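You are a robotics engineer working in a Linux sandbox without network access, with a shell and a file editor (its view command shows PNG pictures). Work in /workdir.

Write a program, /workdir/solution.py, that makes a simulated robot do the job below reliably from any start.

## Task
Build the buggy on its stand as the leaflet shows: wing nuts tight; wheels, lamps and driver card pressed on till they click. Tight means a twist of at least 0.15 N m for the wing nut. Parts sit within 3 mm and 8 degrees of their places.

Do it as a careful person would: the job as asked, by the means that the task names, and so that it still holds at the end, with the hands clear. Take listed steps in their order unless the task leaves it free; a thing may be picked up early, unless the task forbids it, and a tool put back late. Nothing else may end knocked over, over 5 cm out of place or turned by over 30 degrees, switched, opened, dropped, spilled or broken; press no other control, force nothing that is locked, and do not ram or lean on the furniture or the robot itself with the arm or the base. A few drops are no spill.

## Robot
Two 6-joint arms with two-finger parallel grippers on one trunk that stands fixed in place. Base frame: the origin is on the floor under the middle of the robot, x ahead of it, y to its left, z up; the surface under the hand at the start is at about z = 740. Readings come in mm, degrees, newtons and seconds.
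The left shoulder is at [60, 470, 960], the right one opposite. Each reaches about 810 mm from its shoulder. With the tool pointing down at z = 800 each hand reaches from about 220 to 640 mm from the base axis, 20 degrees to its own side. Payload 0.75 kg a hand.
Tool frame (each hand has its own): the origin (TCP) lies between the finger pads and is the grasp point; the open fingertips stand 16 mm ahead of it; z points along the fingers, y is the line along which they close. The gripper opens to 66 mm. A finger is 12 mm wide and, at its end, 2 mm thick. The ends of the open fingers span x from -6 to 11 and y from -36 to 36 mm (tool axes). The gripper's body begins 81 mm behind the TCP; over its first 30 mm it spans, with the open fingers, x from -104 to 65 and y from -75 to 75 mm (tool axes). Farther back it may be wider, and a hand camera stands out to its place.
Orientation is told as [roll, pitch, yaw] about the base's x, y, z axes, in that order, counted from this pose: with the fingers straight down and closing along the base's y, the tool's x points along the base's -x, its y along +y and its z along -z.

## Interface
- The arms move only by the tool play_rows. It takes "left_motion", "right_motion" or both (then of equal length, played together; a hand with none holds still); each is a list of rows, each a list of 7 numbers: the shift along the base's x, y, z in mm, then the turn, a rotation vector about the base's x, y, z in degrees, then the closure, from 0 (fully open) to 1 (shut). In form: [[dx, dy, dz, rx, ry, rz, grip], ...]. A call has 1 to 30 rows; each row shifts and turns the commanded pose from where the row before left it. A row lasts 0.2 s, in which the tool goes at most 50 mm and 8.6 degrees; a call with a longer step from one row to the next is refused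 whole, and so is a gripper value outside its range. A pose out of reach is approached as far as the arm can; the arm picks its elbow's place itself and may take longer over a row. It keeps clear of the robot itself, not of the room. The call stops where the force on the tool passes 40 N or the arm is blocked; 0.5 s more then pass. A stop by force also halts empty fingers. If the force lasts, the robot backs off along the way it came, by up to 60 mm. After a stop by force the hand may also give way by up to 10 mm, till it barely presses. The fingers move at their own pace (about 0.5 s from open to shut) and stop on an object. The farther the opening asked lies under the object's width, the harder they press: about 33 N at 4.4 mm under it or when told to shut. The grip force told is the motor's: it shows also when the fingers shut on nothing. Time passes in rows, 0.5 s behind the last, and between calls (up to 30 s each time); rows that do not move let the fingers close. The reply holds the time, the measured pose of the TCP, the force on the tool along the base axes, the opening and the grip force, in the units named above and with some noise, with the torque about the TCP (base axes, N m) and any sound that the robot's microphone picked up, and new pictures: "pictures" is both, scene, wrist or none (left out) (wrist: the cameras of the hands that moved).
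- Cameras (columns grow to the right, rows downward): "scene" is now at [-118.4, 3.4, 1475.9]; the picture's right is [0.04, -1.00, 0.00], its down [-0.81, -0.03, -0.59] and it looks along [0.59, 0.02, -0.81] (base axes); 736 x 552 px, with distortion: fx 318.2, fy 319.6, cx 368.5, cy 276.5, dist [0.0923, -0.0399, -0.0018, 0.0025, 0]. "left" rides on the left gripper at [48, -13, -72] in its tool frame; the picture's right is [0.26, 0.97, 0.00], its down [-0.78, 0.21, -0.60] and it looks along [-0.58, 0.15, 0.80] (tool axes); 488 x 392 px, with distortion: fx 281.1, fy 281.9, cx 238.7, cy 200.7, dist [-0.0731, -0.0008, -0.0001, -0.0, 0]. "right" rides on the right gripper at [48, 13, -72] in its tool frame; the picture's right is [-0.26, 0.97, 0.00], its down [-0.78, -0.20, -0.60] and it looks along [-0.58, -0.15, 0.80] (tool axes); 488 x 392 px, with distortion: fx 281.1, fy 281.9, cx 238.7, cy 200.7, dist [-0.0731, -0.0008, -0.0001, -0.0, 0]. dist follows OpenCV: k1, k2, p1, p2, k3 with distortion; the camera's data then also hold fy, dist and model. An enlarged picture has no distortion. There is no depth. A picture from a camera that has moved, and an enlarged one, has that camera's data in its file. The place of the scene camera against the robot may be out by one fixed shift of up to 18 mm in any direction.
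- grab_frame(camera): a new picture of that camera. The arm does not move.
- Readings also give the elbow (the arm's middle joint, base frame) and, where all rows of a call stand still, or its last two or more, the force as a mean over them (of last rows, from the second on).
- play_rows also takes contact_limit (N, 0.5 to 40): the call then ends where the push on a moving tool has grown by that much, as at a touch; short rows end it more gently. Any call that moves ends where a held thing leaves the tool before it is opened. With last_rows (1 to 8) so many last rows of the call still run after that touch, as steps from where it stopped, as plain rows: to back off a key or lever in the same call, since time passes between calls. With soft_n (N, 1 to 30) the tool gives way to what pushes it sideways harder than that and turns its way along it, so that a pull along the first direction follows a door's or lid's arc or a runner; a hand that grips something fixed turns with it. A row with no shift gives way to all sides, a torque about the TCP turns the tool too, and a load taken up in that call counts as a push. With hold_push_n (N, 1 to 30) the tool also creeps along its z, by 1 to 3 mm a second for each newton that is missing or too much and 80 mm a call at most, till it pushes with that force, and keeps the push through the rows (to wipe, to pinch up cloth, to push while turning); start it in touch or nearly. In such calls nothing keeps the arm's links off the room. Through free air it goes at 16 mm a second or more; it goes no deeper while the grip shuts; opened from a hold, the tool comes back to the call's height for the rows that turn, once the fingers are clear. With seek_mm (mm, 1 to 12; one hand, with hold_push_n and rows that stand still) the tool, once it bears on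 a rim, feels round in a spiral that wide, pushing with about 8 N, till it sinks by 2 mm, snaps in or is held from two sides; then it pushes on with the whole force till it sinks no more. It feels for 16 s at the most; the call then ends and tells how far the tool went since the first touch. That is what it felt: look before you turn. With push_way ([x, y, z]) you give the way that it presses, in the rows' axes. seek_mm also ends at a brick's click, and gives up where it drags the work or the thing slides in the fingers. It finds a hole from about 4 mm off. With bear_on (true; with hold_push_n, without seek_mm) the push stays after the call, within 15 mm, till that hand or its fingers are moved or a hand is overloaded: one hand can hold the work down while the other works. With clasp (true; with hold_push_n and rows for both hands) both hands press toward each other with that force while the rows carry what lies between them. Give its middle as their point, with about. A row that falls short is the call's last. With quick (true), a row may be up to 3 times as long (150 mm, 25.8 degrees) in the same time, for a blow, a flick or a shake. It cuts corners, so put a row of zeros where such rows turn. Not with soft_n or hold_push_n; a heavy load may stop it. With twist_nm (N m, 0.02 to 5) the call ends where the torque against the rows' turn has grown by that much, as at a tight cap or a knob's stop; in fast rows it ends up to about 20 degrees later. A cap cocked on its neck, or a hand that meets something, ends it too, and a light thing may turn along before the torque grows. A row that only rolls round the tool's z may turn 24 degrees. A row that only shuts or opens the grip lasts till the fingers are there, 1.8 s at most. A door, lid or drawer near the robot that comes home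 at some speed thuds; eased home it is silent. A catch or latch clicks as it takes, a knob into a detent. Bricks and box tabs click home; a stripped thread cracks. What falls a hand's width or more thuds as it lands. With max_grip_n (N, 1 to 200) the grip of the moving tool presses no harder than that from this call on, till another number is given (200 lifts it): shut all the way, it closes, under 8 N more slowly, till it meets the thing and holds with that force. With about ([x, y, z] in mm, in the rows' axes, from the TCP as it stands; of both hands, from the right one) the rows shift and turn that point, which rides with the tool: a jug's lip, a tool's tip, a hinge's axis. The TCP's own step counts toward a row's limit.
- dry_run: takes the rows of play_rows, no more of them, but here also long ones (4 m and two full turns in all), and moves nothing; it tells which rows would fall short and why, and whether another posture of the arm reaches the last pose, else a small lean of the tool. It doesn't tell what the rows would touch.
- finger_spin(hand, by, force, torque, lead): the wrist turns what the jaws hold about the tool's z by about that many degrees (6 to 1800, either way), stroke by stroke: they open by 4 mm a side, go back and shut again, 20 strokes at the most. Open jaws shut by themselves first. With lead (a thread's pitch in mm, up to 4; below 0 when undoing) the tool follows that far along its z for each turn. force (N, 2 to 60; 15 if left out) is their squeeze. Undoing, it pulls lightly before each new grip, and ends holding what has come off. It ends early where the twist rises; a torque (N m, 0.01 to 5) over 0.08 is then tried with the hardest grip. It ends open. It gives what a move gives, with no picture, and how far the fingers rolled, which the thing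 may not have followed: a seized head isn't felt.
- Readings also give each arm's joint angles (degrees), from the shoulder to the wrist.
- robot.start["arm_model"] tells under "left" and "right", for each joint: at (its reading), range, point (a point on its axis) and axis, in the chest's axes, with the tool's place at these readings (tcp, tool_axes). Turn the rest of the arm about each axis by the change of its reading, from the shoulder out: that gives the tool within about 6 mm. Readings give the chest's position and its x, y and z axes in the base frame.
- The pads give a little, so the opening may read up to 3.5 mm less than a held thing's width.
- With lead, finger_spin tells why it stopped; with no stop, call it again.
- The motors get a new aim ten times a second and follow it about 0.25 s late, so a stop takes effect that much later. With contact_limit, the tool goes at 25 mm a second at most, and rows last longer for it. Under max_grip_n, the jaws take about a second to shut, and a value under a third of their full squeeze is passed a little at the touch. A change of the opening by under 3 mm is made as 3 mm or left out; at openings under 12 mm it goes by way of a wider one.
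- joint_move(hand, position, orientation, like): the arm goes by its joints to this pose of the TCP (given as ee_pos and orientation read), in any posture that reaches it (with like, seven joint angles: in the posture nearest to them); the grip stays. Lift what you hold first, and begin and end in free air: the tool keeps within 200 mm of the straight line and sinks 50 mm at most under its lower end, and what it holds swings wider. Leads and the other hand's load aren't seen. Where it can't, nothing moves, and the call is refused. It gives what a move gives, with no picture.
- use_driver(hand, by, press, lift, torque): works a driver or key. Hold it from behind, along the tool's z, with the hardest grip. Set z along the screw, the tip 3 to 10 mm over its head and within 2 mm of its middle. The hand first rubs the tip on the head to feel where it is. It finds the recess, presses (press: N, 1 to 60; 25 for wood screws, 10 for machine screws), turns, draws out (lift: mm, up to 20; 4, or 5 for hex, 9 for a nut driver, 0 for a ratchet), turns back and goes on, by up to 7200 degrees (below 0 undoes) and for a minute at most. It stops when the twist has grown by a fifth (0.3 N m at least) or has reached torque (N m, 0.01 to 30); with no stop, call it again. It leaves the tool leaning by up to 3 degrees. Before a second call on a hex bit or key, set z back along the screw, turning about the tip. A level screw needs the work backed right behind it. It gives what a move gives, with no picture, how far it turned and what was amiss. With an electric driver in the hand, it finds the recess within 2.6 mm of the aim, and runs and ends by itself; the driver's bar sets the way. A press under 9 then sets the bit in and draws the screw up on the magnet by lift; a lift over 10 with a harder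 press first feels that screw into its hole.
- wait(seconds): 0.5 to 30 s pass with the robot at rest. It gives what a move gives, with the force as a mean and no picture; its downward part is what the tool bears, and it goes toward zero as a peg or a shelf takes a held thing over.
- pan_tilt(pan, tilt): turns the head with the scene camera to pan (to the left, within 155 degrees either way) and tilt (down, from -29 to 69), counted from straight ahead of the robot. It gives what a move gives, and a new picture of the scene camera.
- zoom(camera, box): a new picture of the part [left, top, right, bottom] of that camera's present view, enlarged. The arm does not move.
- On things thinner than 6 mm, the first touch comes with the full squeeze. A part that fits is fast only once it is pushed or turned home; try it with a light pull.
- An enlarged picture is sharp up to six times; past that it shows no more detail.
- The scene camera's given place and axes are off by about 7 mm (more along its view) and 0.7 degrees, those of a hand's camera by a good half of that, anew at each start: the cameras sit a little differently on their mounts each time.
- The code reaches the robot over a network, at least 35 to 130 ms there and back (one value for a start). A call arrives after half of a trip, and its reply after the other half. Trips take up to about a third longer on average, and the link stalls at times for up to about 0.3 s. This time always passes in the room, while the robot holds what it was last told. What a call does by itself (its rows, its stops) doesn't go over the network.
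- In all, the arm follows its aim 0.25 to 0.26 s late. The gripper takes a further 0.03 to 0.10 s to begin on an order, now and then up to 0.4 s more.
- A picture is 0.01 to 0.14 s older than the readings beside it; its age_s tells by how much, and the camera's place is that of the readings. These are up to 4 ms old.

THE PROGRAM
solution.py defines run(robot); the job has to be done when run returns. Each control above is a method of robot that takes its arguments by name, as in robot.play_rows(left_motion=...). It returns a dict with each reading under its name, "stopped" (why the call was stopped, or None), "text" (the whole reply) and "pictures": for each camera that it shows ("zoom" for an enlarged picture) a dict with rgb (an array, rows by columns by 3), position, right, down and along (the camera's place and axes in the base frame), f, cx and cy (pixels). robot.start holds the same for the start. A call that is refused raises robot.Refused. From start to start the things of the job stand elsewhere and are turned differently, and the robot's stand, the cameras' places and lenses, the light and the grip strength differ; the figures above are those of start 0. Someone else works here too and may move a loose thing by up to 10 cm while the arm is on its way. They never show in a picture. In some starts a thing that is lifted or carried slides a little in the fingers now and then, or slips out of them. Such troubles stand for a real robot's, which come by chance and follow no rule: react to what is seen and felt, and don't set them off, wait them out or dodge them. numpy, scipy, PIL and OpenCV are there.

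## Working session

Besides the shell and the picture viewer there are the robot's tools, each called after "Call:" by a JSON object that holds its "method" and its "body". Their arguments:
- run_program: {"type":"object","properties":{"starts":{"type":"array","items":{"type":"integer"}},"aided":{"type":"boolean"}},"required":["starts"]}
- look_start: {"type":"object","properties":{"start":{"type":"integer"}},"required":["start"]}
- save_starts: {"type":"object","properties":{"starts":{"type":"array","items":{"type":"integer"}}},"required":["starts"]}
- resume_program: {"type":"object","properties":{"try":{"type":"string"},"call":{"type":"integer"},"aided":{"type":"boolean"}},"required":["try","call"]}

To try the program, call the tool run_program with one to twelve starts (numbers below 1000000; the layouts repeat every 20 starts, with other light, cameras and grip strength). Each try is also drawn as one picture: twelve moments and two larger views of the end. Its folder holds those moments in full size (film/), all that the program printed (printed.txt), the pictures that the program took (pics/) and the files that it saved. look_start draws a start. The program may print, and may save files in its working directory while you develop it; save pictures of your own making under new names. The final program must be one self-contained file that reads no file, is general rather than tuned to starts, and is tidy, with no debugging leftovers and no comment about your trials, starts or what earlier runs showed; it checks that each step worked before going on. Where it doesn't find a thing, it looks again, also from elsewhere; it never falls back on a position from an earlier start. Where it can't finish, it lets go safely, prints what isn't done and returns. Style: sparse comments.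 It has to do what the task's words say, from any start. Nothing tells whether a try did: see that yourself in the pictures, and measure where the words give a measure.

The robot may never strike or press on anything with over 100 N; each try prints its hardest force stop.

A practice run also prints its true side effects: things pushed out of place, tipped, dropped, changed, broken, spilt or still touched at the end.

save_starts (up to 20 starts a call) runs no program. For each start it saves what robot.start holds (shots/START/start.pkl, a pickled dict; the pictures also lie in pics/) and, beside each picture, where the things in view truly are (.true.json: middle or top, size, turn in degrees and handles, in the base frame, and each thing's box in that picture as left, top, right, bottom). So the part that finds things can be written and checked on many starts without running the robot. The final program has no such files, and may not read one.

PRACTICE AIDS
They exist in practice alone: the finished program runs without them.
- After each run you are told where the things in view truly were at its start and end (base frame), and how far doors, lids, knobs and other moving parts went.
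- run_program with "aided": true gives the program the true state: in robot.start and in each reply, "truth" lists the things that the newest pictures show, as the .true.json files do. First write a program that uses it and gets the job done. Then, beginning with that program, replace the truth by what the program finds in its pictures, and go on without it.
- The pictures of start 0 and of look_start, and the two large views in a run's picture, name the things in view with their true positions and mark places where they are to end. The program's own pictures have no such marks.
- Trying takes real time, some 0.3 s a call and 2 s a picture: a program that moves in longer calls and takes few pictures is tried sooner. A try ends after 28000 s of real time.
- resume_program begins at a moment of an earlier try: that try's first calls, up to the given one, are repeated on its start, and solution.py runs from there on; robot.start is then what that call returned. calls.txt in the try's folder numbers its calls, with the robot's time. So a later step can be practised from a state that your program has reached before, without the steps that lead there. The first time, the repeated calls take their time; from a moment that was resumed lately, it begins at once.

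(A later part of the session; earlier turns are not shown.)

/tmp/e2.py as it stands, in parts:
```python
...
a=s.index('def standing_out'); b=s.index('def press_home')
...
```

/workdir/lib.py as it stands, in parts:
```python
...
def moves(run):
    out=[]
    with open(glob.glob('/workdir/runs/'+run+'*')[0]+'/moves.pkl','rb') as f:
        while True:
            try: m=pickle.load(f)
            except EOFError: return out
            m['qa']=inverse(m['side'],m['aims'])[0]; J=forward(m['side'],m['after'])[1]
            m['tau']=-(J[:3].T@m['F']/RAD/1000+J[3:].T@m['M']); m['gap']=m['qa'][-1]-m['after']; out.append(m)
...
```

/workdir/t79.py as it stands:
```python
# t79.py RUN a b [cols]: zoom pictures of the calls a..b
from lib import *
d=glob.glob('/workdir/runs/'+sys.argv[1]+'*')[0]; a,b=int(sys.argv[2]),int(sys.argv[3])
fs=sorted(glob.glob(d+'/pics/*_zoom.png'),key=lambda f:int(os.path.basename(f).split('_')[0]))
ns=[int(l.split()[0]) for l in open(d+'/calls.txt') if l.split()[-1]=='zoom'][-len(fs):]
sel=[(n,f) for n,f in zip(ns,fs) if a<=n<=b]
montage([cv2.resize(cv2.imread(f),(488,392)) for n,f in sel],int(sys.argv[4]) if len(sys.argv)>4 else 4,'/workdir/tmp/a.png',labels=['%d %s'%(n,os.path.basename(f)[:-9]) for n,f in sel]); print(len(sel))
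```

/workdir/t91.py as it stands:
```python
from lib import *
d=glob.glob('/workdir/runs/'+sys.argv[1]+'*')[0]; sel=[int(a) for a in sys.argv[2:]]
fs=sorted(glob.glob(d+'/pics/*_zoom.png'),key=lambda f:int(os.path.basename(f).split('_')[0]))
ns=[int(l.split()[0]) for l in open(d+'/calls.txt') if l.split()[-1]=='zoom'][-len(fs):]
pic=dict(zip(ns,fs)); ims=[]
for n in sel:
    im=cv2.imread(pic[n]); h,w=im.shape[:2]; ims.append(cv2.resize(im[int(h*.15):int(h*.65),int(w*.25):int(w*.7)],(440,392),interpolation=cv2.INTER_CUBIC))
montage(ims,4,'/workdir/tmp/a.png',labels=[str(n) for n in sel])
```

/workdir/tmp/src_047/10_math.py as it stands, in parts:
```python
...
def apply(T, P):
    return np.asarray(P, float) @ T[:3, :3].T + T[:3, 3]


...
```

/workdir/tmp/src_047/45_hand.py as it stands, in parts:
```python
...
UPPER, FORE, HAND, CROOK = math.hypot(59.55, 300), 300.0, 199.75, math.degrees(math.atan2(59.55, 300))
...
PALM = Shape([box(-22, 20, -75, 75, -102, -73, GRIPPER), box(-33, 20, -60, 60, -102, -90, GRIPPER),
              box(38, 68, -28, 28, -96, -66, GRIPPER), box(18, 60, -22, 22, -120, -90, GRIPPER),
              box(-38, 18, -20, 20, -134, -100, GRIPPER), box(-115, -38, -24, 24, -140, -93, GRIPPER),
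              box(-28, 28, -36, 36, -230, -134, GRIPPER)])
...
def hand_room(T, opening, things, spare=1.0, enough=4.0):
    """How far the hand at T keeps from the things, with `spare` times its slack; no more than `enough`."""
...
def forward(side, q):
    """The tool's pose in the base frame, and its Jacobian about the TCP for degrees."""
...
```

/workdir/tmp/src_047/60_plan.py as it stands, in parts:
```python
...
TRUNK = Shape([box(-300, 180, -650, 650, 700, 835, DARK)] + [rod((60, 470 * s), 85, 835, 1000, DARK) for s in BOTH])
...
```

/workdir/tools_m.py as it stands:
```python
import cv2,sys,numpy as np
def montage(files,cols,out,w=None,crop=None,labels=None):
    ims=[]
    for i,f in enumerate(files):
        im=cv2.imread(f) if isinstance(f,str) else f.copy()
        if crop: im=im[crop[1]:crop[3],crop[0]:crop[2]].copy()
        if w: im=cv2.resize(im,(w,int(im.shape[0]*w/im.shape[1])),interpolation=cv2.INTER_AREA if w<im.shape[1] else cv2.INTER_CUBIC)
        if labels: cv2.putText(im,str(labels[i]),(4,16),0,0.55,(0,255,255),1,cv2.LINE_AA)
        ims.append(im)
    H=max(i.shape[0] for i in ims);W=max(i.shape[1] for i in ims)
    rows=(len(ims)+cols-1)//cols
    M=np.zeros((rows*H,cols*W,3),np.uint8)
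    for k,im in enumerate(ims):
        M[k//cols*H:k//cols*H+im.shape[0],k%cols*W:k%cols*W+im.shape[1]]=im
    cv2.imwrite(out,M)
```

```bash
cd /workdir; sed -n 80,240p src/60_plan.py; cat src/80_skills.py
```

```text
    backs = [Z, unit(Z - T[:3, 2]), -T[:3, 2]]
    if any(apply(U, shape.points)[:, 2].max() > apply(T, TIP)[2] + 35 for shape, U in own):
        backs.reverse()
    for opening in (min(width + 16, WIDE), min(width + 10, WIDE), width + 5):
        if opening > width + 5 and room(T, opening, things) < least - 0.7:
            continue
        for back in backs:
            if all(room(shifted(T, back * d), opening, things * (d > 0) + own) > spare for d in (0, 7, 16, 30, 55)):
                return Stance(T, opening, back, least)
    return None


class Leg:
    """One carry: the arm takes the part as at `take` and leaves it at the pose `to` as at `leave`."""

    def __init__(self, arm, width, take, leave, to, last, cost):
        self.arm, self.width, self.take, self.leave, self.to, self.last, self.cost = arm, width, take, leave, to, last, cost


def free_spots(kind, things, near=None):
    """Poses in which a part can be set down on the mat; with `near`, only at a few roomy spots near that point."""
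    spots = [vec(x, y, 0) for x, ys in ((-133, (0, 60, 130, 210, 300)), (-60, (95, 180, 280, 370)), (20, (110, 190, 270)))
             for y in {s * y for y in ys for s in BOTH}]
    if near is not None:
        others = [apply(T, shape.centre) for shape, T in things if shape.radius < 60]
        spots = sorted(spots, key=lambda at: norm(at - near) + 10 * max([0] + [80 - norm(at - p) for p in others]))[:5]
    found = []
    for rest, R in enumerate(kind.rests[:kind.steady]):
        upright = [S for S in kind.twins if R[2, :3] @ S[:3, :3] @ R[2, :3] > 0.99]
        outline = apply(R, kind.outline)
        outline = outline[outline[:, 2] < outline[:, 2].min() + 12] * (1, 1, 0) + Z * 6
        for at in spots:
            for yaw in np.arange(0, 360 / len(upright), 15):
                P = apply(pose(at, about_z(yaw)), outline)
                if (np.abs(P[:, :2]) < MAT - 3).all() and clearance(P, things) > 5.9:
                    found.append(lying(kind, rest, at, yaw))
    return np.array(found).reshape(-1, 4, 4)


class Planner:
    """Finds the easiest way to bring a part from `start` to one of the goals, by regrasps if need be.

    An entry is one grasp by one arm at one place. Node 0 is the start, node 1 the goals, the others are spots on the mat.
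    With `held`, a grasp and its width, the part is in the first arm's hand.
    """
    SKEWS = [(0, 0)] + [(tilt, twist) for tilt in (0, 8, -8, 16, -16) for twist in (0, 12, -12, 24, -24) if tilt or twist]

    def __init__(self, kind, arms, things, held=None, shun=lambda arm, T, node: 0, spare=1.0):
        self.kind, self.arms, self.things, self.held, self.shun = kind, arms, things, held, shun
        table = Grasps.of(kind)
        self.G, self.width, self.extra, self.spare = table.G, table.width, table.cost, np.full(len(table.G), spare)
        if held:
            self.G, self.width = np.r_[self.G, [held[0]]], np.r_[self.width, held[1]]
            self.extra, self.spare = np.r_[self.extra, 0], np.r_[self.spare, HELD]
        self.places, self.rows, self.seen = [], [], {}

    def grasps(self, k, skew):
        """A hand may come askew to a light part, which turns as the fingers shut."""
        tilt, twist = self.SKEWS[skew]
        G = self.G[k] @ motion(vec(0, 0, 0, tilt, 0, twist), TIP)
        G[..., :3, 3] -= G[..., :3, 2] * self.width[k][..., None] / 2 * abs(tilt) * RAD
        return G

    def add(self, poses, nodes, floor, skew=0):
        twins, count = self.kind.twins, len(self.G)
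        poses, nodes = np.repeat(poses, len(twins), 0) @ np.tile(twins, (len(poses), 1, 1)), np.repeat(nodes, len(twins))
        levels, group = np.unique(poses[:, 2].round(3), axis=0, return_inverse=True)
        G, (tilt, twist) = self.grasps(np.arange(count), skew), self.SKEWS[skew]
        keys = np.einsum('kji,kj->ki', G[:, :3, :3], self.kind.keys.mean(0) - G[:, :3, 3]) - LENS
        blind = keys @ GAZE < 0.87 * np.linalg.norm(keys, axis=1)
        for j in range(len(levels)):
            i = np.nonzero(group.ravel() == j)[0]
            room = lowest(poses[i[0]] @ G, self.width + 5, self.spare) - floor
            k = np.nonzero(room > 0.7 * self.spare)[0]
            for a, arm in enumerate(self.arms):
                cost = strain(arm, poses[i, None] @ G[k], self.spare[k]) + self.extra[k] / 2
                cost += (skew > 0) + (tilt / 8) ** 2 + 0.7 * (twist / 12) ** 2
                seated = 1.5 * (1 + G[k, :3, 2] @ poses[i[0], 2, :3]) + np.where(blind[k] & self.seating, np.inf, 0)
                seated += 3.5 * arm.pulls(self.entry[0])
                cost += np.select([nodes[i, None] > 1, nodes[i, None] > 0], [REGRASP / 2, seated])
                ii, kk = np.nonzero(np.isfinite(cost) & ~(bool(self.held and a) & (k == count - 1)))
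                self.rows.append(np.c_[len(self.places) + i[ii], nodes[i[ii]], a * count + k[kk], cost[ii, kk], ii * 0 + skew,
                                       cramp(room[k[kk]])])
        self.places.extend(poses)

    def check(self, row):
        place, node, (a, k) = self.places[int(row[0])], int(row[1]), divmod(int(row[2]), len(self.G))
        T = place @ self.grasps(k, int(row[4]))
        key = (a, node, self.spare[k], *T[:3].round(1).ravel())
        if key not in self.seen:
            entry = self.entry if node == 1 else (None, 8)
            self.seen[key] = stance(self.arms[a], T, self.width[k], [(self.kind.shape, place)], self.things, *entry, self.spare[k])
        return self.seen[key]

    def solve(self, best):
        """The first leg of the best chain of entries, unless `best` is better. Stances are checked as they come up."""
        E = np.concatenate(self.rows)
        node, key, cost = E[:, 1].astype(int), E[:, 2].astype(int), E[:, 3] + E[:, 5]
        checked = (node == 0) & bool(self.held)
        for turn in range(400):
            # The longer the search, the less is hoped of what has not been checked.
            path = cheapest(node, key, cost + 0.01 * turn * ~checked)
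            todo, total = [i for i in path if not checked[i]], cost[path].sum()
            if not path or best and total >= best.cost:
                break
            if not todo:
                a, k = divmod(key[path[0]], len(self.G))
                leg = Leg(self.arms[a], self.width[k], None if self.held else self.check(E[path[0]]), self.check(E[path[1]]),
                          self.places[int(E[path[1], 0])], len(path) == 2, total)
                leg.skew = inv(self.G[k]) @ self.grasps(k, int(E[path[0], 4]))
                leg.info = [(self.arms[key[i] // len(self.G)].name[0], round(cost[i], 1), E[i]) for i in path], self.places, self.G  #dev
                return leg
            alike = [np.nonzero((node == node[i]) & ~checked & (abs(cost - cost[i]) < 1e-6 + 0.02 * turn))[0][:24]
                     for i in todo if node[i] <= self.seating]
            for i in np.unique(np.concatenate(alike + [todo])):
                s, checked[i] = self.check(E[i]), True
                cost[i] = np.inf if s is None else E[i, 3] + s.cost + self.shun(self.arms[key[i] // len(self.G)], s.T, node[i])
        return best

    def plan(self, start, goals, way=-Z, travel=0.0):
        self.entry, self.seating = (way, travel + 3), travel > 0
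        floor = 0 if (abs(apply(start, self.kind.shape.centre)[:2]) < MAT - 25).all() else TABLE_Z
        self.add(np.array(goals), np.ones(len(goals)), 0)
        if self.held:
            self.rows.append(np.array([[0, 0, len(self.G) - 1, 0, 0, 0]]))
        else:
            self.add(start[None], np.zeros(1), floor)
        best = self.solve(None)
        if best is None or best.cost > REGRASP + 3:
            spots = free_spots(self.kind, self.things)
            self.add(spots, np.arange(len(spots)) + 2, 0)
            best = self.solve(best)
        if not self.held and (best is None or best.take.cost + float(strain(best.arm, best.take.T)) > 5):
            for skew in range(1, len(self.SKEWS)):
                self.add(start[None], np.zeros(1), floor, skew)
            best = self.solve(best)
        return best


def cheapest(node, key, cost):
    """The cheapest chain of entries from node 0 to node 1; entries with the same key are joined by a carry."""
    value = np.full(max(node.max(initial=0), 1) + 1, np.inf)
    value[1] = 0
    for _ in range(3 if len(value) > 2 else 1):
        onward = np.full(key.max(initial=0) + 1, np.inf)
        landing = np.where(node > 0, cost + value[node], np.inf)
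        np.minimum.at(onward, key, landing)
        leaving = cost + onward[key]
        value[:] = np.inf
        np.minimum.at(value, node, leaving)
        value[1] = 0
    path, at = [], 0
    while at != 1 and np.isfinite(value[0]) and len(path) < 6:
        i = np.where(node == at, leaving, np.inf).argmin()
        j = np.where(key == key[i], landing, np.inf).argmin()
        path, at = path + [i, j], node[j]
    return path
# ---------------------------------------------------------------- taking and leaving parts

def follow_part(cell, arm, view, part, shift, turn, search=0):
    """Refines the pose of a part that lies free, and looks for it as far round as `search`. Returns whether it is seen."""
    kind, around = part.kind, cell.things(part) + arm.body()
    finder = Finder(view, around, part.centre, search)
    layers = finder.layers(kind)

    def flat(T):
        return max(R[2, :3] @ T[2, :3] for R in kind.rests) > math.cos(5 * RAD)

    def refine(T, shift, turn, handicap):
        prior = leeway(kind, flat(T), shift, turn)
        fit = track(view, [(kind.shape, T)], around, apply(T, kind.shape.centre), prior, 300)
        score = fit.quality + 0.6 * min(0.5, finder.match(layers, *finder.stencil(kind, fit.M @ T)))
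        dev.note('part', kind.name, between(part.T, fit.M @ T), fit.quality, fit.points, handicap, flat(T), score)  #dev
        return (score - handicap) * (fit.points > 20), fit.M @ T

    fits = [refine(part.T, shift, turn, 0)]
    if search and fits[0][0] < 0.85:
        fits += [refine(shifted(part.T, about_z(yaw) @ X * 8), shift, turn, 0.03) for yaw in range(0, 360, 60)]
    if search and max(f[0] for f in fits) < 1.05:
        for T in [finder.judge(kind, layers, part.T)[1]] + [found.T for found in finder.find(kind, 1)]:
            near = norm(apply(T, kind.shape.centre) - part.centre) < 25 and kind.turn(part.T, T) < 100
            handicap = (0.03 if near else 0.1) + 0.12 * (flat(part.T) and not flat(T))
            fits += [refine(T, size, 3 * size, handicap) for size in (1, 3)]
    score, T = max(fits, key=lambda f: f[0])
    dev.snap(view, [(kind.shape, T)], around, 'part')  #dev
    if score > 0.7:
        part.T, part.sure = T, 1
    return score > 0.7


def inspect(cell, arms, part):
    """Looks for a part from a little way off. Returns whether it is there."""
    (T, _), arm = min(((cell.vantage(arm, part.centre, 220), arm) for arm in arms), key=lambda v: v[0][1])
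    if T is not None:
        arm.travel(T)
        if follow_part(cell, arm, arm.look(), part, 3, 8, 150):
            return True
    cell.ghosts.append((part.kind, part.centre))
    return False


def regain(cell, arm, part):
    """Finds a part that should lie before the hand."""
    if not follow_part(cell, arm, arm.look(), part, 3, 8, 120) and not inspect(cell, [arm], part):
        raise Trouble(f'the {part.kind.name} is not where it was')


def follow_load(cell, arm, view, doubt=0.7):
    """Refines the pose of the part in the hand, which may have slid since it was taken. Returns whether it is seen there."""
    kind, tool, fits = arm.part.kind, arm.tool, []
    tip = apply(tool, TIP)
    sight = unit(tip - view.T[:3, 3])
    for size, handicap in ((doubt, 0), (4, 0.07)):
        prior = spread((size, 0.3, size), vec(1, 3, 0.6) * size, tool[:3, :3])
        # A part's size in the picture tells its distance poorly.
        prior[:3] -= 0.5 * np.outer(sight, sight) @ prior[:3]
        fit = track(view, [(kind.shape, tool @ inv(arm.taken))], cell.things() + arm.body()[:2], tip, prior, 300)
        grasp = arm.taken @ inv(tool) @ inv(fit.M) @ tool
        slid = norm(between(inv(arm.taken), inv(grasp), TIP) * (1, 1, 1, 0.3, 0.3, 0.3))
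        dev.note('load', between(inv(arm.taken), inv(grasp), TIP), fit.quality, fit.points, slid)  #dev
        if fit.quality > (0.55 if handicap else 0.33) and fit.points > 20:
            fits.append((fit.quality - handicap, grasp, grasp if handicap else arm.taken))
            if fit.quality > 0.7 and slid < 2 * size:
                break
    if fits:
        arm.grasp, arm.taken = max(fits, key=lambda f: f[0])[1:]
    return bool(fits)


def fit_chassis(cell, arm, view, prior):
    movers = [(CHASSIS, cell.chassis)] + [(p.kind.shape, p.T) for p in cell.parts if p.seat and p.kind in (MOTOR, BAR)]
    around = [(shape, T) for shape, T in cell.things() if not any(T is U for _, U in movers)] + arm.body()
    fit = track(view, movers, around, ON_STAND[:3, 3], prior, 600)
    dev.note('chassis', between(ON_STAND, fit.M @ cell.chassis), fit.quality, fit.points)  #dev
    return fit


def follow_chassis(cell, arm, view):
    """The chassis has a little play on its stand. Returns its pose as this view shows it."""
    fit = fit_chassis(cell, arm, view, spread((0.5, 0.5, 0.25), (0.15, 0.15, 0.7)))
    if fit.quality < 0.3:
        return cell.chassis
    seen = fit.M @ cell.chassis
    play = vec(0.6, 0.6, 0, 0, 0, 1.8)
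    kept = motion(np.clip(between(ON_STAND, seen), -play, play), ON_STAND[:3, 3]) @ ON_STAND
    for part in cell.parts:
        if part.seat:
            part.T = kept @ inv(cell.chassis) @ part.T
    cell.chassis = kept
    return seen


def goals_of(cell, seat):
    goal = shifted(cell.chassis @ seat.T, -seat.way * seat.drop)
    return [goal @ pose(R=R) for R in turns(Z, 15, 180 if seat.kind is NUT else 1)]


def make_plan(cell, part, seat, arm=None, near=None):
    """The first leg of a part's way to its seat or, with no seat, to a free spot on the mat."""
    def shun(arm, T, node):
        cost = sum(6 for a, U in cell.failures if a is arm and norm(between(T, U) * (1, 1, 1, 0.3, 0.3, 0.3)) < 8)
        return cost + (0 if near is None or node else min(1.5, norm(between(near, T)) / 15))

    arms, things = [arm, cell.other(arm)] if arm else cell.arms, cell.obstacles(part)
    ends = (goals_of(cell, seat), seat.way, seat.travel - seat.drop) if seat else (free_spots(part.kind, things, part.centre),)
    for spare in (1.0, HELD):
        leg = Planner(part.kind, arms, things, arm and (arm.grasp, arm.width), shun, spare).plan(part.T, *ends)
        if leg:
            return leg
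    return None


def pick(cell, part, seat, leg):
    """Takes a part in the way that suits its seat. Returns the leg that it has begun."""
    for _ in range(5):
        if leg is None:
            break
        arm, take, grasp = leg.arm, leg.take, inv(part.T) @ leg.take.T
        dev.note('leg', part.kind.name, arm.name, leg.cost, leg.last, 'lean', angle(take.T[:3, 2], -Z), 'open', take.opening, take.back)  #dev
        arm.closure = 1 - take.opening / WIDE
        over = shifted(take.T, take.back * 28 + Z * 8)
        if norm(between(arm.tool, over)) > 12:
            arm.travel(over)
        regain(cell, arm, part)
        there, T = norm(between(arm.tool, over)) < 40, part.T @ grasp
        if norm(between(take.T, T)) < 8 and not there:
            # The part is there, but hidden from a hand that comes this way.
            cell.failures.append((arm, take.T))
        elif norm(between(take.T, T)) < 8:
            for spare in (1.0, HELD):
                leg.take = stance(arm, T, leg.width, [(part.kind.shape, part.T)], cell.obstacles(part), spare=spare)
                if leg.take and leg.take.cost < take.cost + 1.5:
                    pinch(cell, arm, part, leg)
                    return leg
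        leg = make_plan(cell, part, seat, near=take.T)
        if leg and leg.arm is arm and norm(between(take.T, leg.take.T)) < 14 and there:
            pinch(cell, arm, part, leg)
            return leg
    raise Trouble(f'there is no way to take the {part.kind.name}')


def close_on(cell, arm, part, leg):
    take, grasp = leg.take, inv(part.T) @ leg.take.T
    arm.closure = 1 - take.opening / WIDE
    arm.glide(shifted(take.T, take.back * 22), shifted(take.T, take.back * 9))
    if not follow_part(cell, arm, arm.look(), part, 1.2, 3):
        cell.failures.append((arm, take.T))
        raise Trouble(f'the {part.kind.name} is not where it was')
    T = part.T @ grasp
    arm.glide(shifted(T, take.back * 1.5), pace=4)
    placed = arm.settle(T, take.back) < 3.5
    dev.note('pinch off', between(T, arm.tool))  #dev
    off = apply(inv(T), apply(arm.tool, TIP)) - TIP
    if placed:
        arm.grip(0)
    dev.note('width', arm.opening, leg.width)  #dev
    if not leg.width - 4.5 < arm.opening < leg.width + 2.5:
        arm.grip(take.opening)
        arm.glide(shifted(arm.tool, take.back * 30))
        cell.failures.append((arm, take.T))
        raise Trouble(f'the {part.kind.name} was not caught')
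    arm.part, arm.width, part.sure = part, leg.width, 0
    arm.grasp = arm.taken = grasp @ pose(off * (1, 0, 1)) @ inv(leg.skew)


def pinch(cell, arm, part, leg):
    close_on(cell, arm, part, leg)
    lifted, things = shifted(arm.tool, Z * (18 if part.kind is MAST else 8)), cell.obstacles()
    up = max((Z, leg.take.back), key=lambda way: min(hand_room(shifted(lifted, way * d), leg.width, things, 1, 2) for d in (7, 14, 22)))
    arm.glide(lifted, shifted(lifted, up * 22), pace=8)
    view = arm.look()
    follow_load(cell, arm, view, 1.3)
    arm.taken = arm.grasp
    dev.snap(view, arm.body()[2:], cell.things() + arm.body()[:2], 'held')  #dev


def let_go(arm, stance):
    arm.part = None
    arm.grip(stance.opening)
    arm.glide(shifted(arm.tool, stance.back * 8), shifted(arm.tool, stance.back * 30), pace=8)


def set_down(cell, arm, to, stance):
    part = arm.part
    arm.travel(shifted(to, Z * 22) @ arm.grasp)
    follow_load(cell, arm, arm.look())
    arm.glide(shifted(to, Z * 6) @ arm.grasp, shifted(to, Z * -0.5) @ arm.grasp, pace=5)
    part.T = settle(part.kind, arm.load, cell.things(part))[0]
    let_go(arm, stance)
    regain(cell, arm, part)


def put_aside(cell, arm):
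    """Lays the part in the hand on a free spot, or else back where it was taken."""
    part, things = arm.part, cell.obstacles(arm.part)
    leg = Planner(part.kind, [arm], things, (arm.grasp, arm.width)).plan(part.T, free_spots(part.kind, things, part.centre))
    if leg:
        return set_down(cell, arm, leg.to, leg.leave)
    return set_down(cell, arm, part.T, Stance(None, min(arm.width + 10, WIDE), Z, 0))
```

```bash
cd /workdir; grep -h "out of reach" runs/*/log.txt | cut -c1-200; grep -l "out of reach" runs/*/log.txt; cat > t93.py <<'E'
from lib import *
import glob
rows=[]
for d in sorted(glob.glob('/workdir/runs/04[0-7]_*')):
    run=d.split('/')[-1]
    try: ms=moves(run)
    except Exception as e: continue
    best=None
    for m in ms:
        T=forward(m['side'],m['after'])[0]
        P=apply(T,PALM.points); r=np.hypot(P[:,0],P[:,1]); 
        W=T[:3,3]-T[:3,2]*HAND
        i=P[:,0].argmin()
        if abs(W[1])<250 and (best is None or P[i,0]<best[0]): best=(P[i,0],m['n'],P[i].round(),W.round(),T[:3,3].round(),m['after'].round())
    print(run,best[1:])
ms={m['n']:m for m in moves('047_start47')}
for n in (957,959,961,967,980,1001,1010,1012,1015):
    m=ms[n]
    for tag,T in (('at',forward(m['side'],m['after'])[0]),('aim',m['aims'][-1])):
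        P=apply(T,PALM.points); print(n,tag,P[P[:,0].argmin()].round(),(T[:3,3]-T[:3,2]*HAND).round(),T[:3,3].round(), T[:3,0].round(2))
E
./r t93.py
```

```text
284 340s key left hand out of reach, approached as far as the arm can row 17 (row 17: joint 6 at its end (1 is at the shoulder); short by 1.0 mm and 6
38 101s key right hand out of reach, approached as far as the arm can row 2 (row 2: the arm can't take that pose from this posture; short by 3.0 mm an
519 905s key right hand out of reach, approached as far as the arm can row 1 (row 1: joint 2, 5 at its end (1 is at the shoulder); short by 34.0 mm and
584 1017s key left hand out of reach, approached as far as the arm can row 1 (row 1: joint 2 at its end (1 is at the shoulder); short by 16.0 mm and 1.
711 1115s key right hand out of reach, approached as far as the arm can row 1 (row 1: joint 2 at its end (1 is at the shoulder); short by 19.0 mm and 4.
789 1228s key right hand out of reach, approached as far as the arm can row 16 (row 16: the arm is stretched; short by 19.0 mm and 4.0 degrees)
849 1705s key left hand out of reach, approached as far as the arm can row 28 (row 28: joint 2 at its end (1 is at the shoulder); short by 4.0 mm and 0
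959 1474s key left hand out of reach, approached as far as the arm can row 1 (row 1: the arm would meet the robot's body; short by 8.0 mm and 1.0 degre
runs/015_start0/log.txt
runs/018_start0/log.txt
runs/033_start11/log.txt
runs/034_start14/log.txt
runs/034_start9/log.txt
runs/039_start43/log.txt
runs/039_start48/log.txt
runs/047_start47/log.txtTraceback (most recent call last):
  File "/workdir/t93.py", line 15, in <module>
    print(run,best[1:])
              ~~~~^^^^
TypeError: 'NoneType' object is not subscriptable
```

View /workdir/runs/047_start47/film.png

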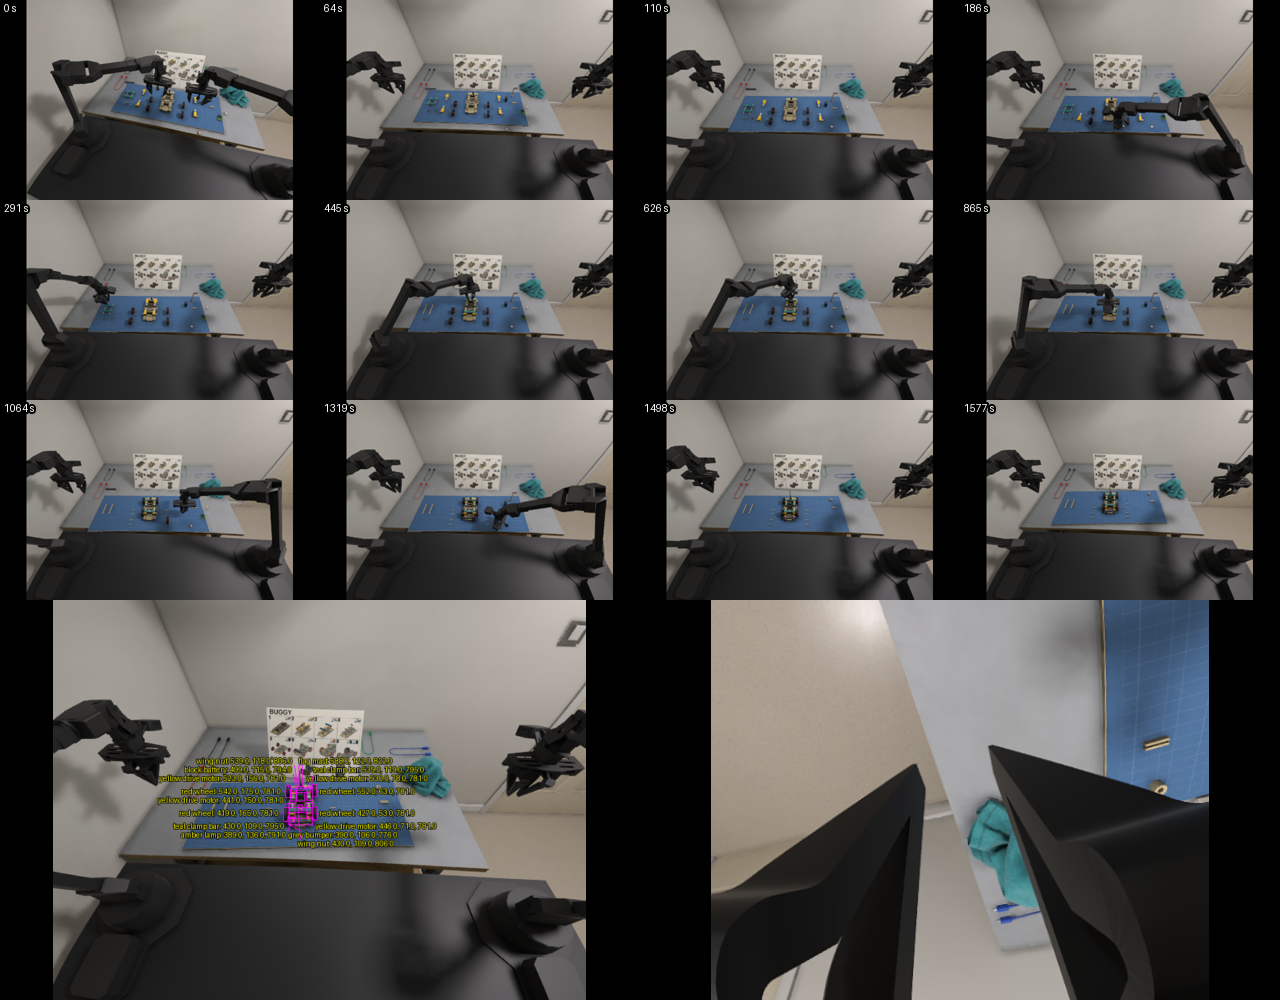

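```bash
cd /workdir; sed -i 's/    print(run,best\[1:\])/    if best: print(run,best[1:])/' t93.py; ./r t93.py
```

```text
043_start45 (759, array([161.,  68., 979.]), array([207.,  94., 966.]), array([292.,  88., 786.]), array([ 69.,  30., 108., -39.,  37.,   8.]))
044_start48 (683, array([180.,  19., 989.]), array([226.,  40., 968.]), array([289.,  -4., 783.]), array([ 72.,  50.,  67., -23.,  71.,  -6.]))
045_start50 (270, array([ 121.,  160., 1003.]), array([ 193.,  162., 1108.]), array([196., 167., 908.]), array([ 67.,   3., 117.,  -1.,  61.,  49.]))
045_start52 (740, array([163., 152., 913.]), array([218., 149., 918.]), array([333.,  33., 804.]), array([  64.,   33.,  118., -147.,   29.,  -17.]))
045_start54 (897, array([122.,  32., 955.]), array([175.,  47., 956.]), array([312., -18., 826.]), array([ 77.,  50.,  69., -49.,  80., 121.]))
045_start63 (61, array([168.,  66., 859.]), array([248.,  52., 963.]), array([335.,  68., 783.]), array([ 66.,  38.,  93., -35.,  48., -82.]))
046_start55 (779, array([113.,  53., 929.]), array([157.,  20., 933.]), array([315.,  31., 811.]), array([ 79.,  48.,  80., -65.,  57., 116.]))
046_start56 (954, array([177., 198., 933.]), array([231., 197., 939.]), array([350.,  88., 821.]), array([  58.,   26.,  127., -153.,   28.,  -15.]))
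046_start70 (779, array([126., -62., 961.]), array([168., -27., 961.]), array([316., -33., 827.]), array([ 76.,  38.,  94., -61.,  56., 116.]))
046_start83 (746, array([143., -10., 973.]), array([196., -18., 965.]), array([294.,  48., 804.]), array([ 73.,  40.,  89., -48.,  30.,  79.]))
047_start47 (1003, array([ 128.,  116., 1021.]), array([ 174.,   90., 1008.]), array([256.,  97., 826.]), array([ 73.,  24., 109., -33.,  47.,   9.]))
047_start57 (369, array([151.,  18., 892.]), array([193.,  51., 906.]), array([372.,  43., 817.]), array([ 76.,  58.,  65., -73.,  67., -59.]))
047_start59 (872, array([155.,  38., 973.]), array([208.,  49., 964.]), array([309., -18., 806.]), array([ 71.,  36.,  96., -55.,  27.,  88.]))
047_start98 (850, array([159.,   3., 938.]), array([214.,   8., 943.]), array([326., 118., 819.]), array([ 72.,  45.,  84., -45.,  83., -43.]))
957 at [150. 122. 977.] [197.  95. 965.] [282.  95. 785.] [-0.04  1.   -0.02]
957 aim [150. 120. 979.] [197.  93. 968.] [283.  91. 787.] [-0.04  1.   -0.03]
959 at [150. 122. 977.] [197.  95. 965.] [282.  95. 785.] [-0.04  1.   -0.02]
959 aim [163. 121. 964.] [209.  95. 953.] [296.  93. 773.] [-0.05  1.   -0.03]
961 at [147. 120. 978.] [193.  94. 966.] [278.  97. 785.] [-0.04  1.   -0.  ]
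961 aim [167. 121. 963.] [214.  95. 953.] [300.  93. 773.] [-0.05  1.   -0.04]
967 at [141. 120. 991.] [187.  94. 978.] [270.  97. 797.] [-0.04  1.   -0.01]
967 aim [168. 121. 963.] [215.  95. 952.] [302.  93. 772.] [-0.05  1.   -0.03]
980 at [136. 117. 991.] [183.  91. 979.] [266.  93. 797.] [-0.04  1.   -0.01]
980 aim [165. 120. 962.] [212.  94. 951.] [297.  93. 770.] [-0.05  1.   -0.03]
1001 at [128. 116. 993.] [174.  90. 981.] [257.  94. 799.] [-0.04  1.    0.  ]
1001 aim [169. 120. 957.] [216.  94. 945.] [301.  94. 765.] [-0.05  1.   -0.02]
1010 at [158. 121. 974.] [205.  95. 962.] [290.  96. 782.] [-0.04  1.   -0.01]
1010 aim [156. 119. 978.] [203.  92. 967.] [289.  90. 786.] [-0.04  1.   -0.03]
1012 at [163. 124. 961.] [210.  98. 949.] [295.  98. 768.] [-0.05  1.   -0.02]
1012 aim [165. 121. 964.] [211.  94. 953.] [297.  91. 772.] [-0.04  1.   -0.04]
1015 at [167. 123. 963.] [214.  97. 952.] [299.  96. 771.] [-0.03  1.   -0.02]
1015 aim [170. 121. 972.] [216.  94. 962.] [304.  88. 783.] [-0.03  1.   -0.05]
```

```bash
cd /workdir; cat > t94.py <<'E'
from lib import *
import glob
tr=[(TRUNK,np.eye(4))]
for d in sorted(glob.glob('/workdir/runs/04[3-7]_*')):
    run=d.split('/')[-1]
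    try: ms=moves(run)
    except Exception as e: continue
    r=sorted((round(min(hand_room(T,20,tr,0,60) for T in m['aims'][[-1]]),1),m['n']) for m in ms if m['aims'][-1][0,3]<340)
    print(run,r[:6])
ms={m['n']:m for m in moves('047_start47')}
for n in (957,959,961,967,980,1001,1010,1012,1015):
    m=ms[n]
    print(n,hand_room(forward(m['side'],m['after'])[0],0,tr,0,60),[round(hand_room(T,0,tr,0,60),1) for T in m['aims']][-6:])
E
./r t94.py
```

```text
043_start45 [(7.4, 759), (14.9, 761), (18.7, 764), (19.2, 763), (22.2, 765), (53.0, 715)]
044_start48 [(11.7, 683), (20.9, 685), (24.3, 599), (24.7, 601), (24.7, 602), (24.9, 687)]
045_start50 [(-0.2, 735), (5.4, 72), (7.4, 738), (10.4, 744), (11.0, 743), (11.2, 745)]
045_start52 [(3.2, 118), (3.2, 119), (5.6, 117), (5.8, 689), (5.8, 694), (5.9, 749)]
045_start54 [(5.8, 105), (6.5, 871), (7.2, 879), (8.0, 1011), (8.3, 878), (8.5, 916)]
045_start63 [(6.6, 61), (60.0, 2), (60.0, 4), (60.0, 9), (60.0, 11), (60.0, 13)]
046_start55 [(1.8, 793), (2.6, 792), (4.4, 791), (4.5, 59), (4.5, 782), (7.5, 790)]
046_start56 [(4.7, 972), (7.0, 971), (9.6, 970), (18.9, 100), (19.8, 101), (20.3, 102)]
046_start70 [(5.7, 71), (5.8, 687), (6.0, 899), (6.8, 686), (6.8, 689), (8.5, 795)]
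046_start83 [(4.5, 751), (5.6, 750), (10.8, 746), (11.2, 58), (12.5, 752), (14.0, 748)]
047_start47 [(-6.3, 766), (-6.3, 779), (-5.2, 778), (-4.2, 782), (-4.1, 777), (-3.0, 775)]
047_start57 [(1.7, 787), (4.2, 786), (6.7, 785), (22.8, 804), (22.8, 805), (27.4, 348)]
047_start59 [(10.1, 867), (10.1, 868), (17.0, 878), (17.0, 879), (17.1, 877), (19.5, 872)]
047_start98 [(3.1, 850), (3.5, 1070), (3.9, 867), (5.5, 864), (6.7, 863), (7.1, 852)]
957 -1.6252364518814773 [39.6, 25.4, 13.6, 5.4, -0.4, -1.1]
959 -1.6252364518814204 [-1.1, -2.4, -1.8, -5.1, -0.3, 3.2]
961 -5.86308418301121 [3.5, -0.4, 3.9, 3.2, 5.5, 7.8]
967 -3.2520246067686003 [9.1, 0.8, -1.3, 2.6, 9.2]
980 -2.8873053231686754 [-0.9, -2.7, -0.3, -2.0, 1.3, 4.8]
1001 -0.8518299694477491 [-2.9, -2.8, -2.2, 0.6, 4.9, 8.4]
1010 1.6265305705649382 [44.7, 29.7, 14.0, 7.3, 4.9, 1.9]
1012 2.6462757812734594 [1.9, -1.2, -1.4, -5.6, 1.4, 4.9]
1015 6.743299753930955 [8.1, 11.6]
```

```bash
cd /workdir; awk '$1>=908 && $1<=975' runs/047_start98/log.txt | grep -vE " (look|chassis) " | cut -c1-210; ./r t91.py 047_start98 917 919 938 940 2>&1 | tail -3; ls runs/047_start98/pics | awk -F_ '$1>=905 && $1<=975' | grep png | tr '\n' ' '
```

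```text
908 1370s CHECKPOINT in right lamp real 2377
909 1370s PLACED right lamp [0.8 0.2 -1.6 -0.3 -0.6 0.2] out -1.55 0.89 59.00
912 1391s part driver card [6.6 -1.3 1.9 -2.4 -5.1 0.7] 0.69 133.62 0 False 0.98
912 1391s part driver card [6.6 -1.4 1.9 -2.7 -6.0 0.6] 0.69 133.88 0.03 True 0.99
912 1391s part driver card [6.6 -1.4 1.9 -2.7 -6.0 0.6] 0.69 133.88 0.03 True 0.99
912 1391s part driver card [6.6 -1.4 1.9 -2.7 -6.0 0.6] 0.69 133.88 0.03 True 0.99
912 1391s part driver card [6.6 -1.4 1.9 -2.7 -6.0 0.6] 0.69 133.88 0.03 True 0.99
912 1391s leg driver card right 30.36 False lean 41.84 open 35 [0.2 -0.3 0.9]
912 1391s route 5.45 22.00 9.42 1 5 26
914 1406s part driver card [0.2 -0.1 0.5 -1.3 -1.4 0.0] 0.86 201.17 0 True 1.16
917 1408s part driver card [0.0 -0.2 0.0 0.1 -0.5 0.0] 0.84 188.14 0 True 1.14
923 1413s pinch off [0.6 -1.2 -0.5 0.2 -0.1 -0.4]
924 1414s width 0.00 30
926 1416s TROUBLE the driver card was not caught
932 1424s survey [('driver card', 0.53), ('_', 0.51), ('flag mast', 0.74), ('_', 0.55)] LACKING []
932 1424s leg driver card right 35.30 False lean 39.91 open 35 [0.0 0.0 1.0]
932 1424s route 0.73 22.00 4.39 1 5 26
934 1441s part driver card [-1.1 6.5 0.2 -0.3 2.2 -2.7] 0.38 186.58 0 True 0.50
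934 1441s part driver card [4.5 -1.2 -3.3 9.0 2.6 -1.7] 0.26 214.95 0.03 True 0.31
934 1441s part driver card [-0.6 5.0 2.3 -6.3 -0.2 -2.3] 0.37 182.46 0.03 True 0.52
934 1441s part driver card [-1.2 6.8 0.0 -0.0 1.1 -3.0] 0.37 208.52 0.03 True 0.50
934 1441s part driver card [-17.5 6.4 -0.4 0.9 2.6 -2.1] 0.82 196.90 0.03 True 1.12
934 1441s part driver card [-7.3 -4.1 0.7 -1.9 0.9 -2.8] 0.23 247.78 0.03 True 0.29
934 1441s part driver card [4.9 -4.7 1.6 -4.4 1.4 -1.8] 0.24 208.78 0.03 True 0.30
934 1441s leg driver card right 30.22 False lean 28.21 open 35 [-0.2 0.4 0.9]
934 1441s route 2.96 3.72 12.06 5 1 26
936 1455s part driver card [0.0 0.4 -0.3 0.9 -1.7 0.6] 0.80 126.74 0 True 0.98
936 1455s part driver card [-26.8 3.9 36.9 21.4 -18.9 6.3] 0.41 307.63 0.22 False 0.58
936 1455s part driver card [-26.9 3.8 36.8 21.5 -19.2 6.0] 0.41 309.81 0.22 False 0.59
936 1455s part driver card [0.1 0.4 -0.6 1.0 -2.2 0.5] 0.80 127.24 0.03 True 0.97
936 1455s part driver card [0.1 0.4 -0.6 1.0 -2.2 0.5] 0.80 127.24 0.03 True 0.97
938 1458s part driver card [-0.3 -0.1 0.6 -1.8 0.4 -0.4] 0.82 69.86 0 True 1.00
943 1462s pinch off [1.0 0.2 1.4 0.1 -0.2 -0.1]
944 1463s width 7.90 30
946 1465s TROUBLE the driver card was not caught
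952 1471s survey [('driver card', 0.53), ('_', 0.47), ('flag mast', 0.77), ('_', 0.57), ('_', 0.44)] LACKING []
952 1471s leg battery right 0.01 True lean 0.20 open 42.20 [0.0 0.0 1.0]
954 1479s part battery [-3.3 -0.3 0.0 0.1 0.1 -2.1] 0.77 160.18 0 True 1.02
954 1479s part battery [2.2 0.4 14.8 8.8 -16.5 0.6] 0.45 192.08 0.15 False 0.61
954 1479s part battery [2.1 0.4 14.9 9.1 -16.4 0.6] 0.45 192.08 0.15 False 0.61
954 1479s part battery [33.2 -41.4 13.6 91.9 9.6 24.5] 0.00 0 0.22 False 0.17
954 1479s part battery [33.2 -41.4 13.6 91.9 9.6 24.5] 0.00 0 0.22 False 0.17
956 1482s part battery [-0.1 0.1 0.0 0.0 0.1 -0.5] 0.77 205.64 0 True 1.00
957 1483s pinch off [0.1 0.5 0.4 0.2 -0.1 0.3]
958 1484s width 25.40 26.20
960 1486s load [-0.3 -0.1 -1.1 0.1 0.1 -0.0] 0.83 241.98 1.16
962 1488s load [-0.0 -0.0 -0.0 0.0 -0.1 0.0] 0.79 247.04 0.05
966 1492s part battery [0.1 -0.2 -0.1 -0.0 0.0 -0.6] 0.87 191.47 0 True 1.17
966 1492s leg driver card right 16.86 False lean 30.09 open 40 [0.0 0.0 1.0]
966 1492s route 4.95 8.07 5.20 1 5 26
968 1500s part driver card [0.4 -1.9 -0.5 1.3 -0.4 -5.4] 0.79 204.68 0 True 1.09
970 1505s part driver card [0.0 -0.0 -0.2 0.5 0.2 0.1] 0.84 253.81 0 True 1.14
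973 1508s pinch off [-0.0 -0.2 -0.9 0.0 0.1 0.1]
974 1509s width 28.80 30
    im=cv2.imread(pic[n]); h,w=im.shape[:2]; ims.append(cv2.resize(im[int(h*.15):int(h*.65),int(w*.25):int(w*.7)],(440,392),interpolation=cv2.INTER_CUBIC))
                  ~~~^^^
KeyError: 919
906_zoom.png 908_zoom.png 914_zoom.png 916_zoom.png 923_zoom.png 926_zoom.png 928_zoom.png 933_zoom.png 935_zoom.png 939_zoom.png 943_zoom.png 945_zoom.png 950_zoom.png 952_zoom.png 954_zoom.png 957_zoom.png 959_zoom.png 965_zoom.png 968_zoom.png 970_zoom.png 972_zoom.png 973_zoom.png 
```

```bash
cd /workdir; ./r t79.py 047_start98 914 973 4; python -c "
import cv2; print(cv2.imread('/workdir/tmp/a.png').shape)"
```

```text
19
(1960, 1952, 3)
```

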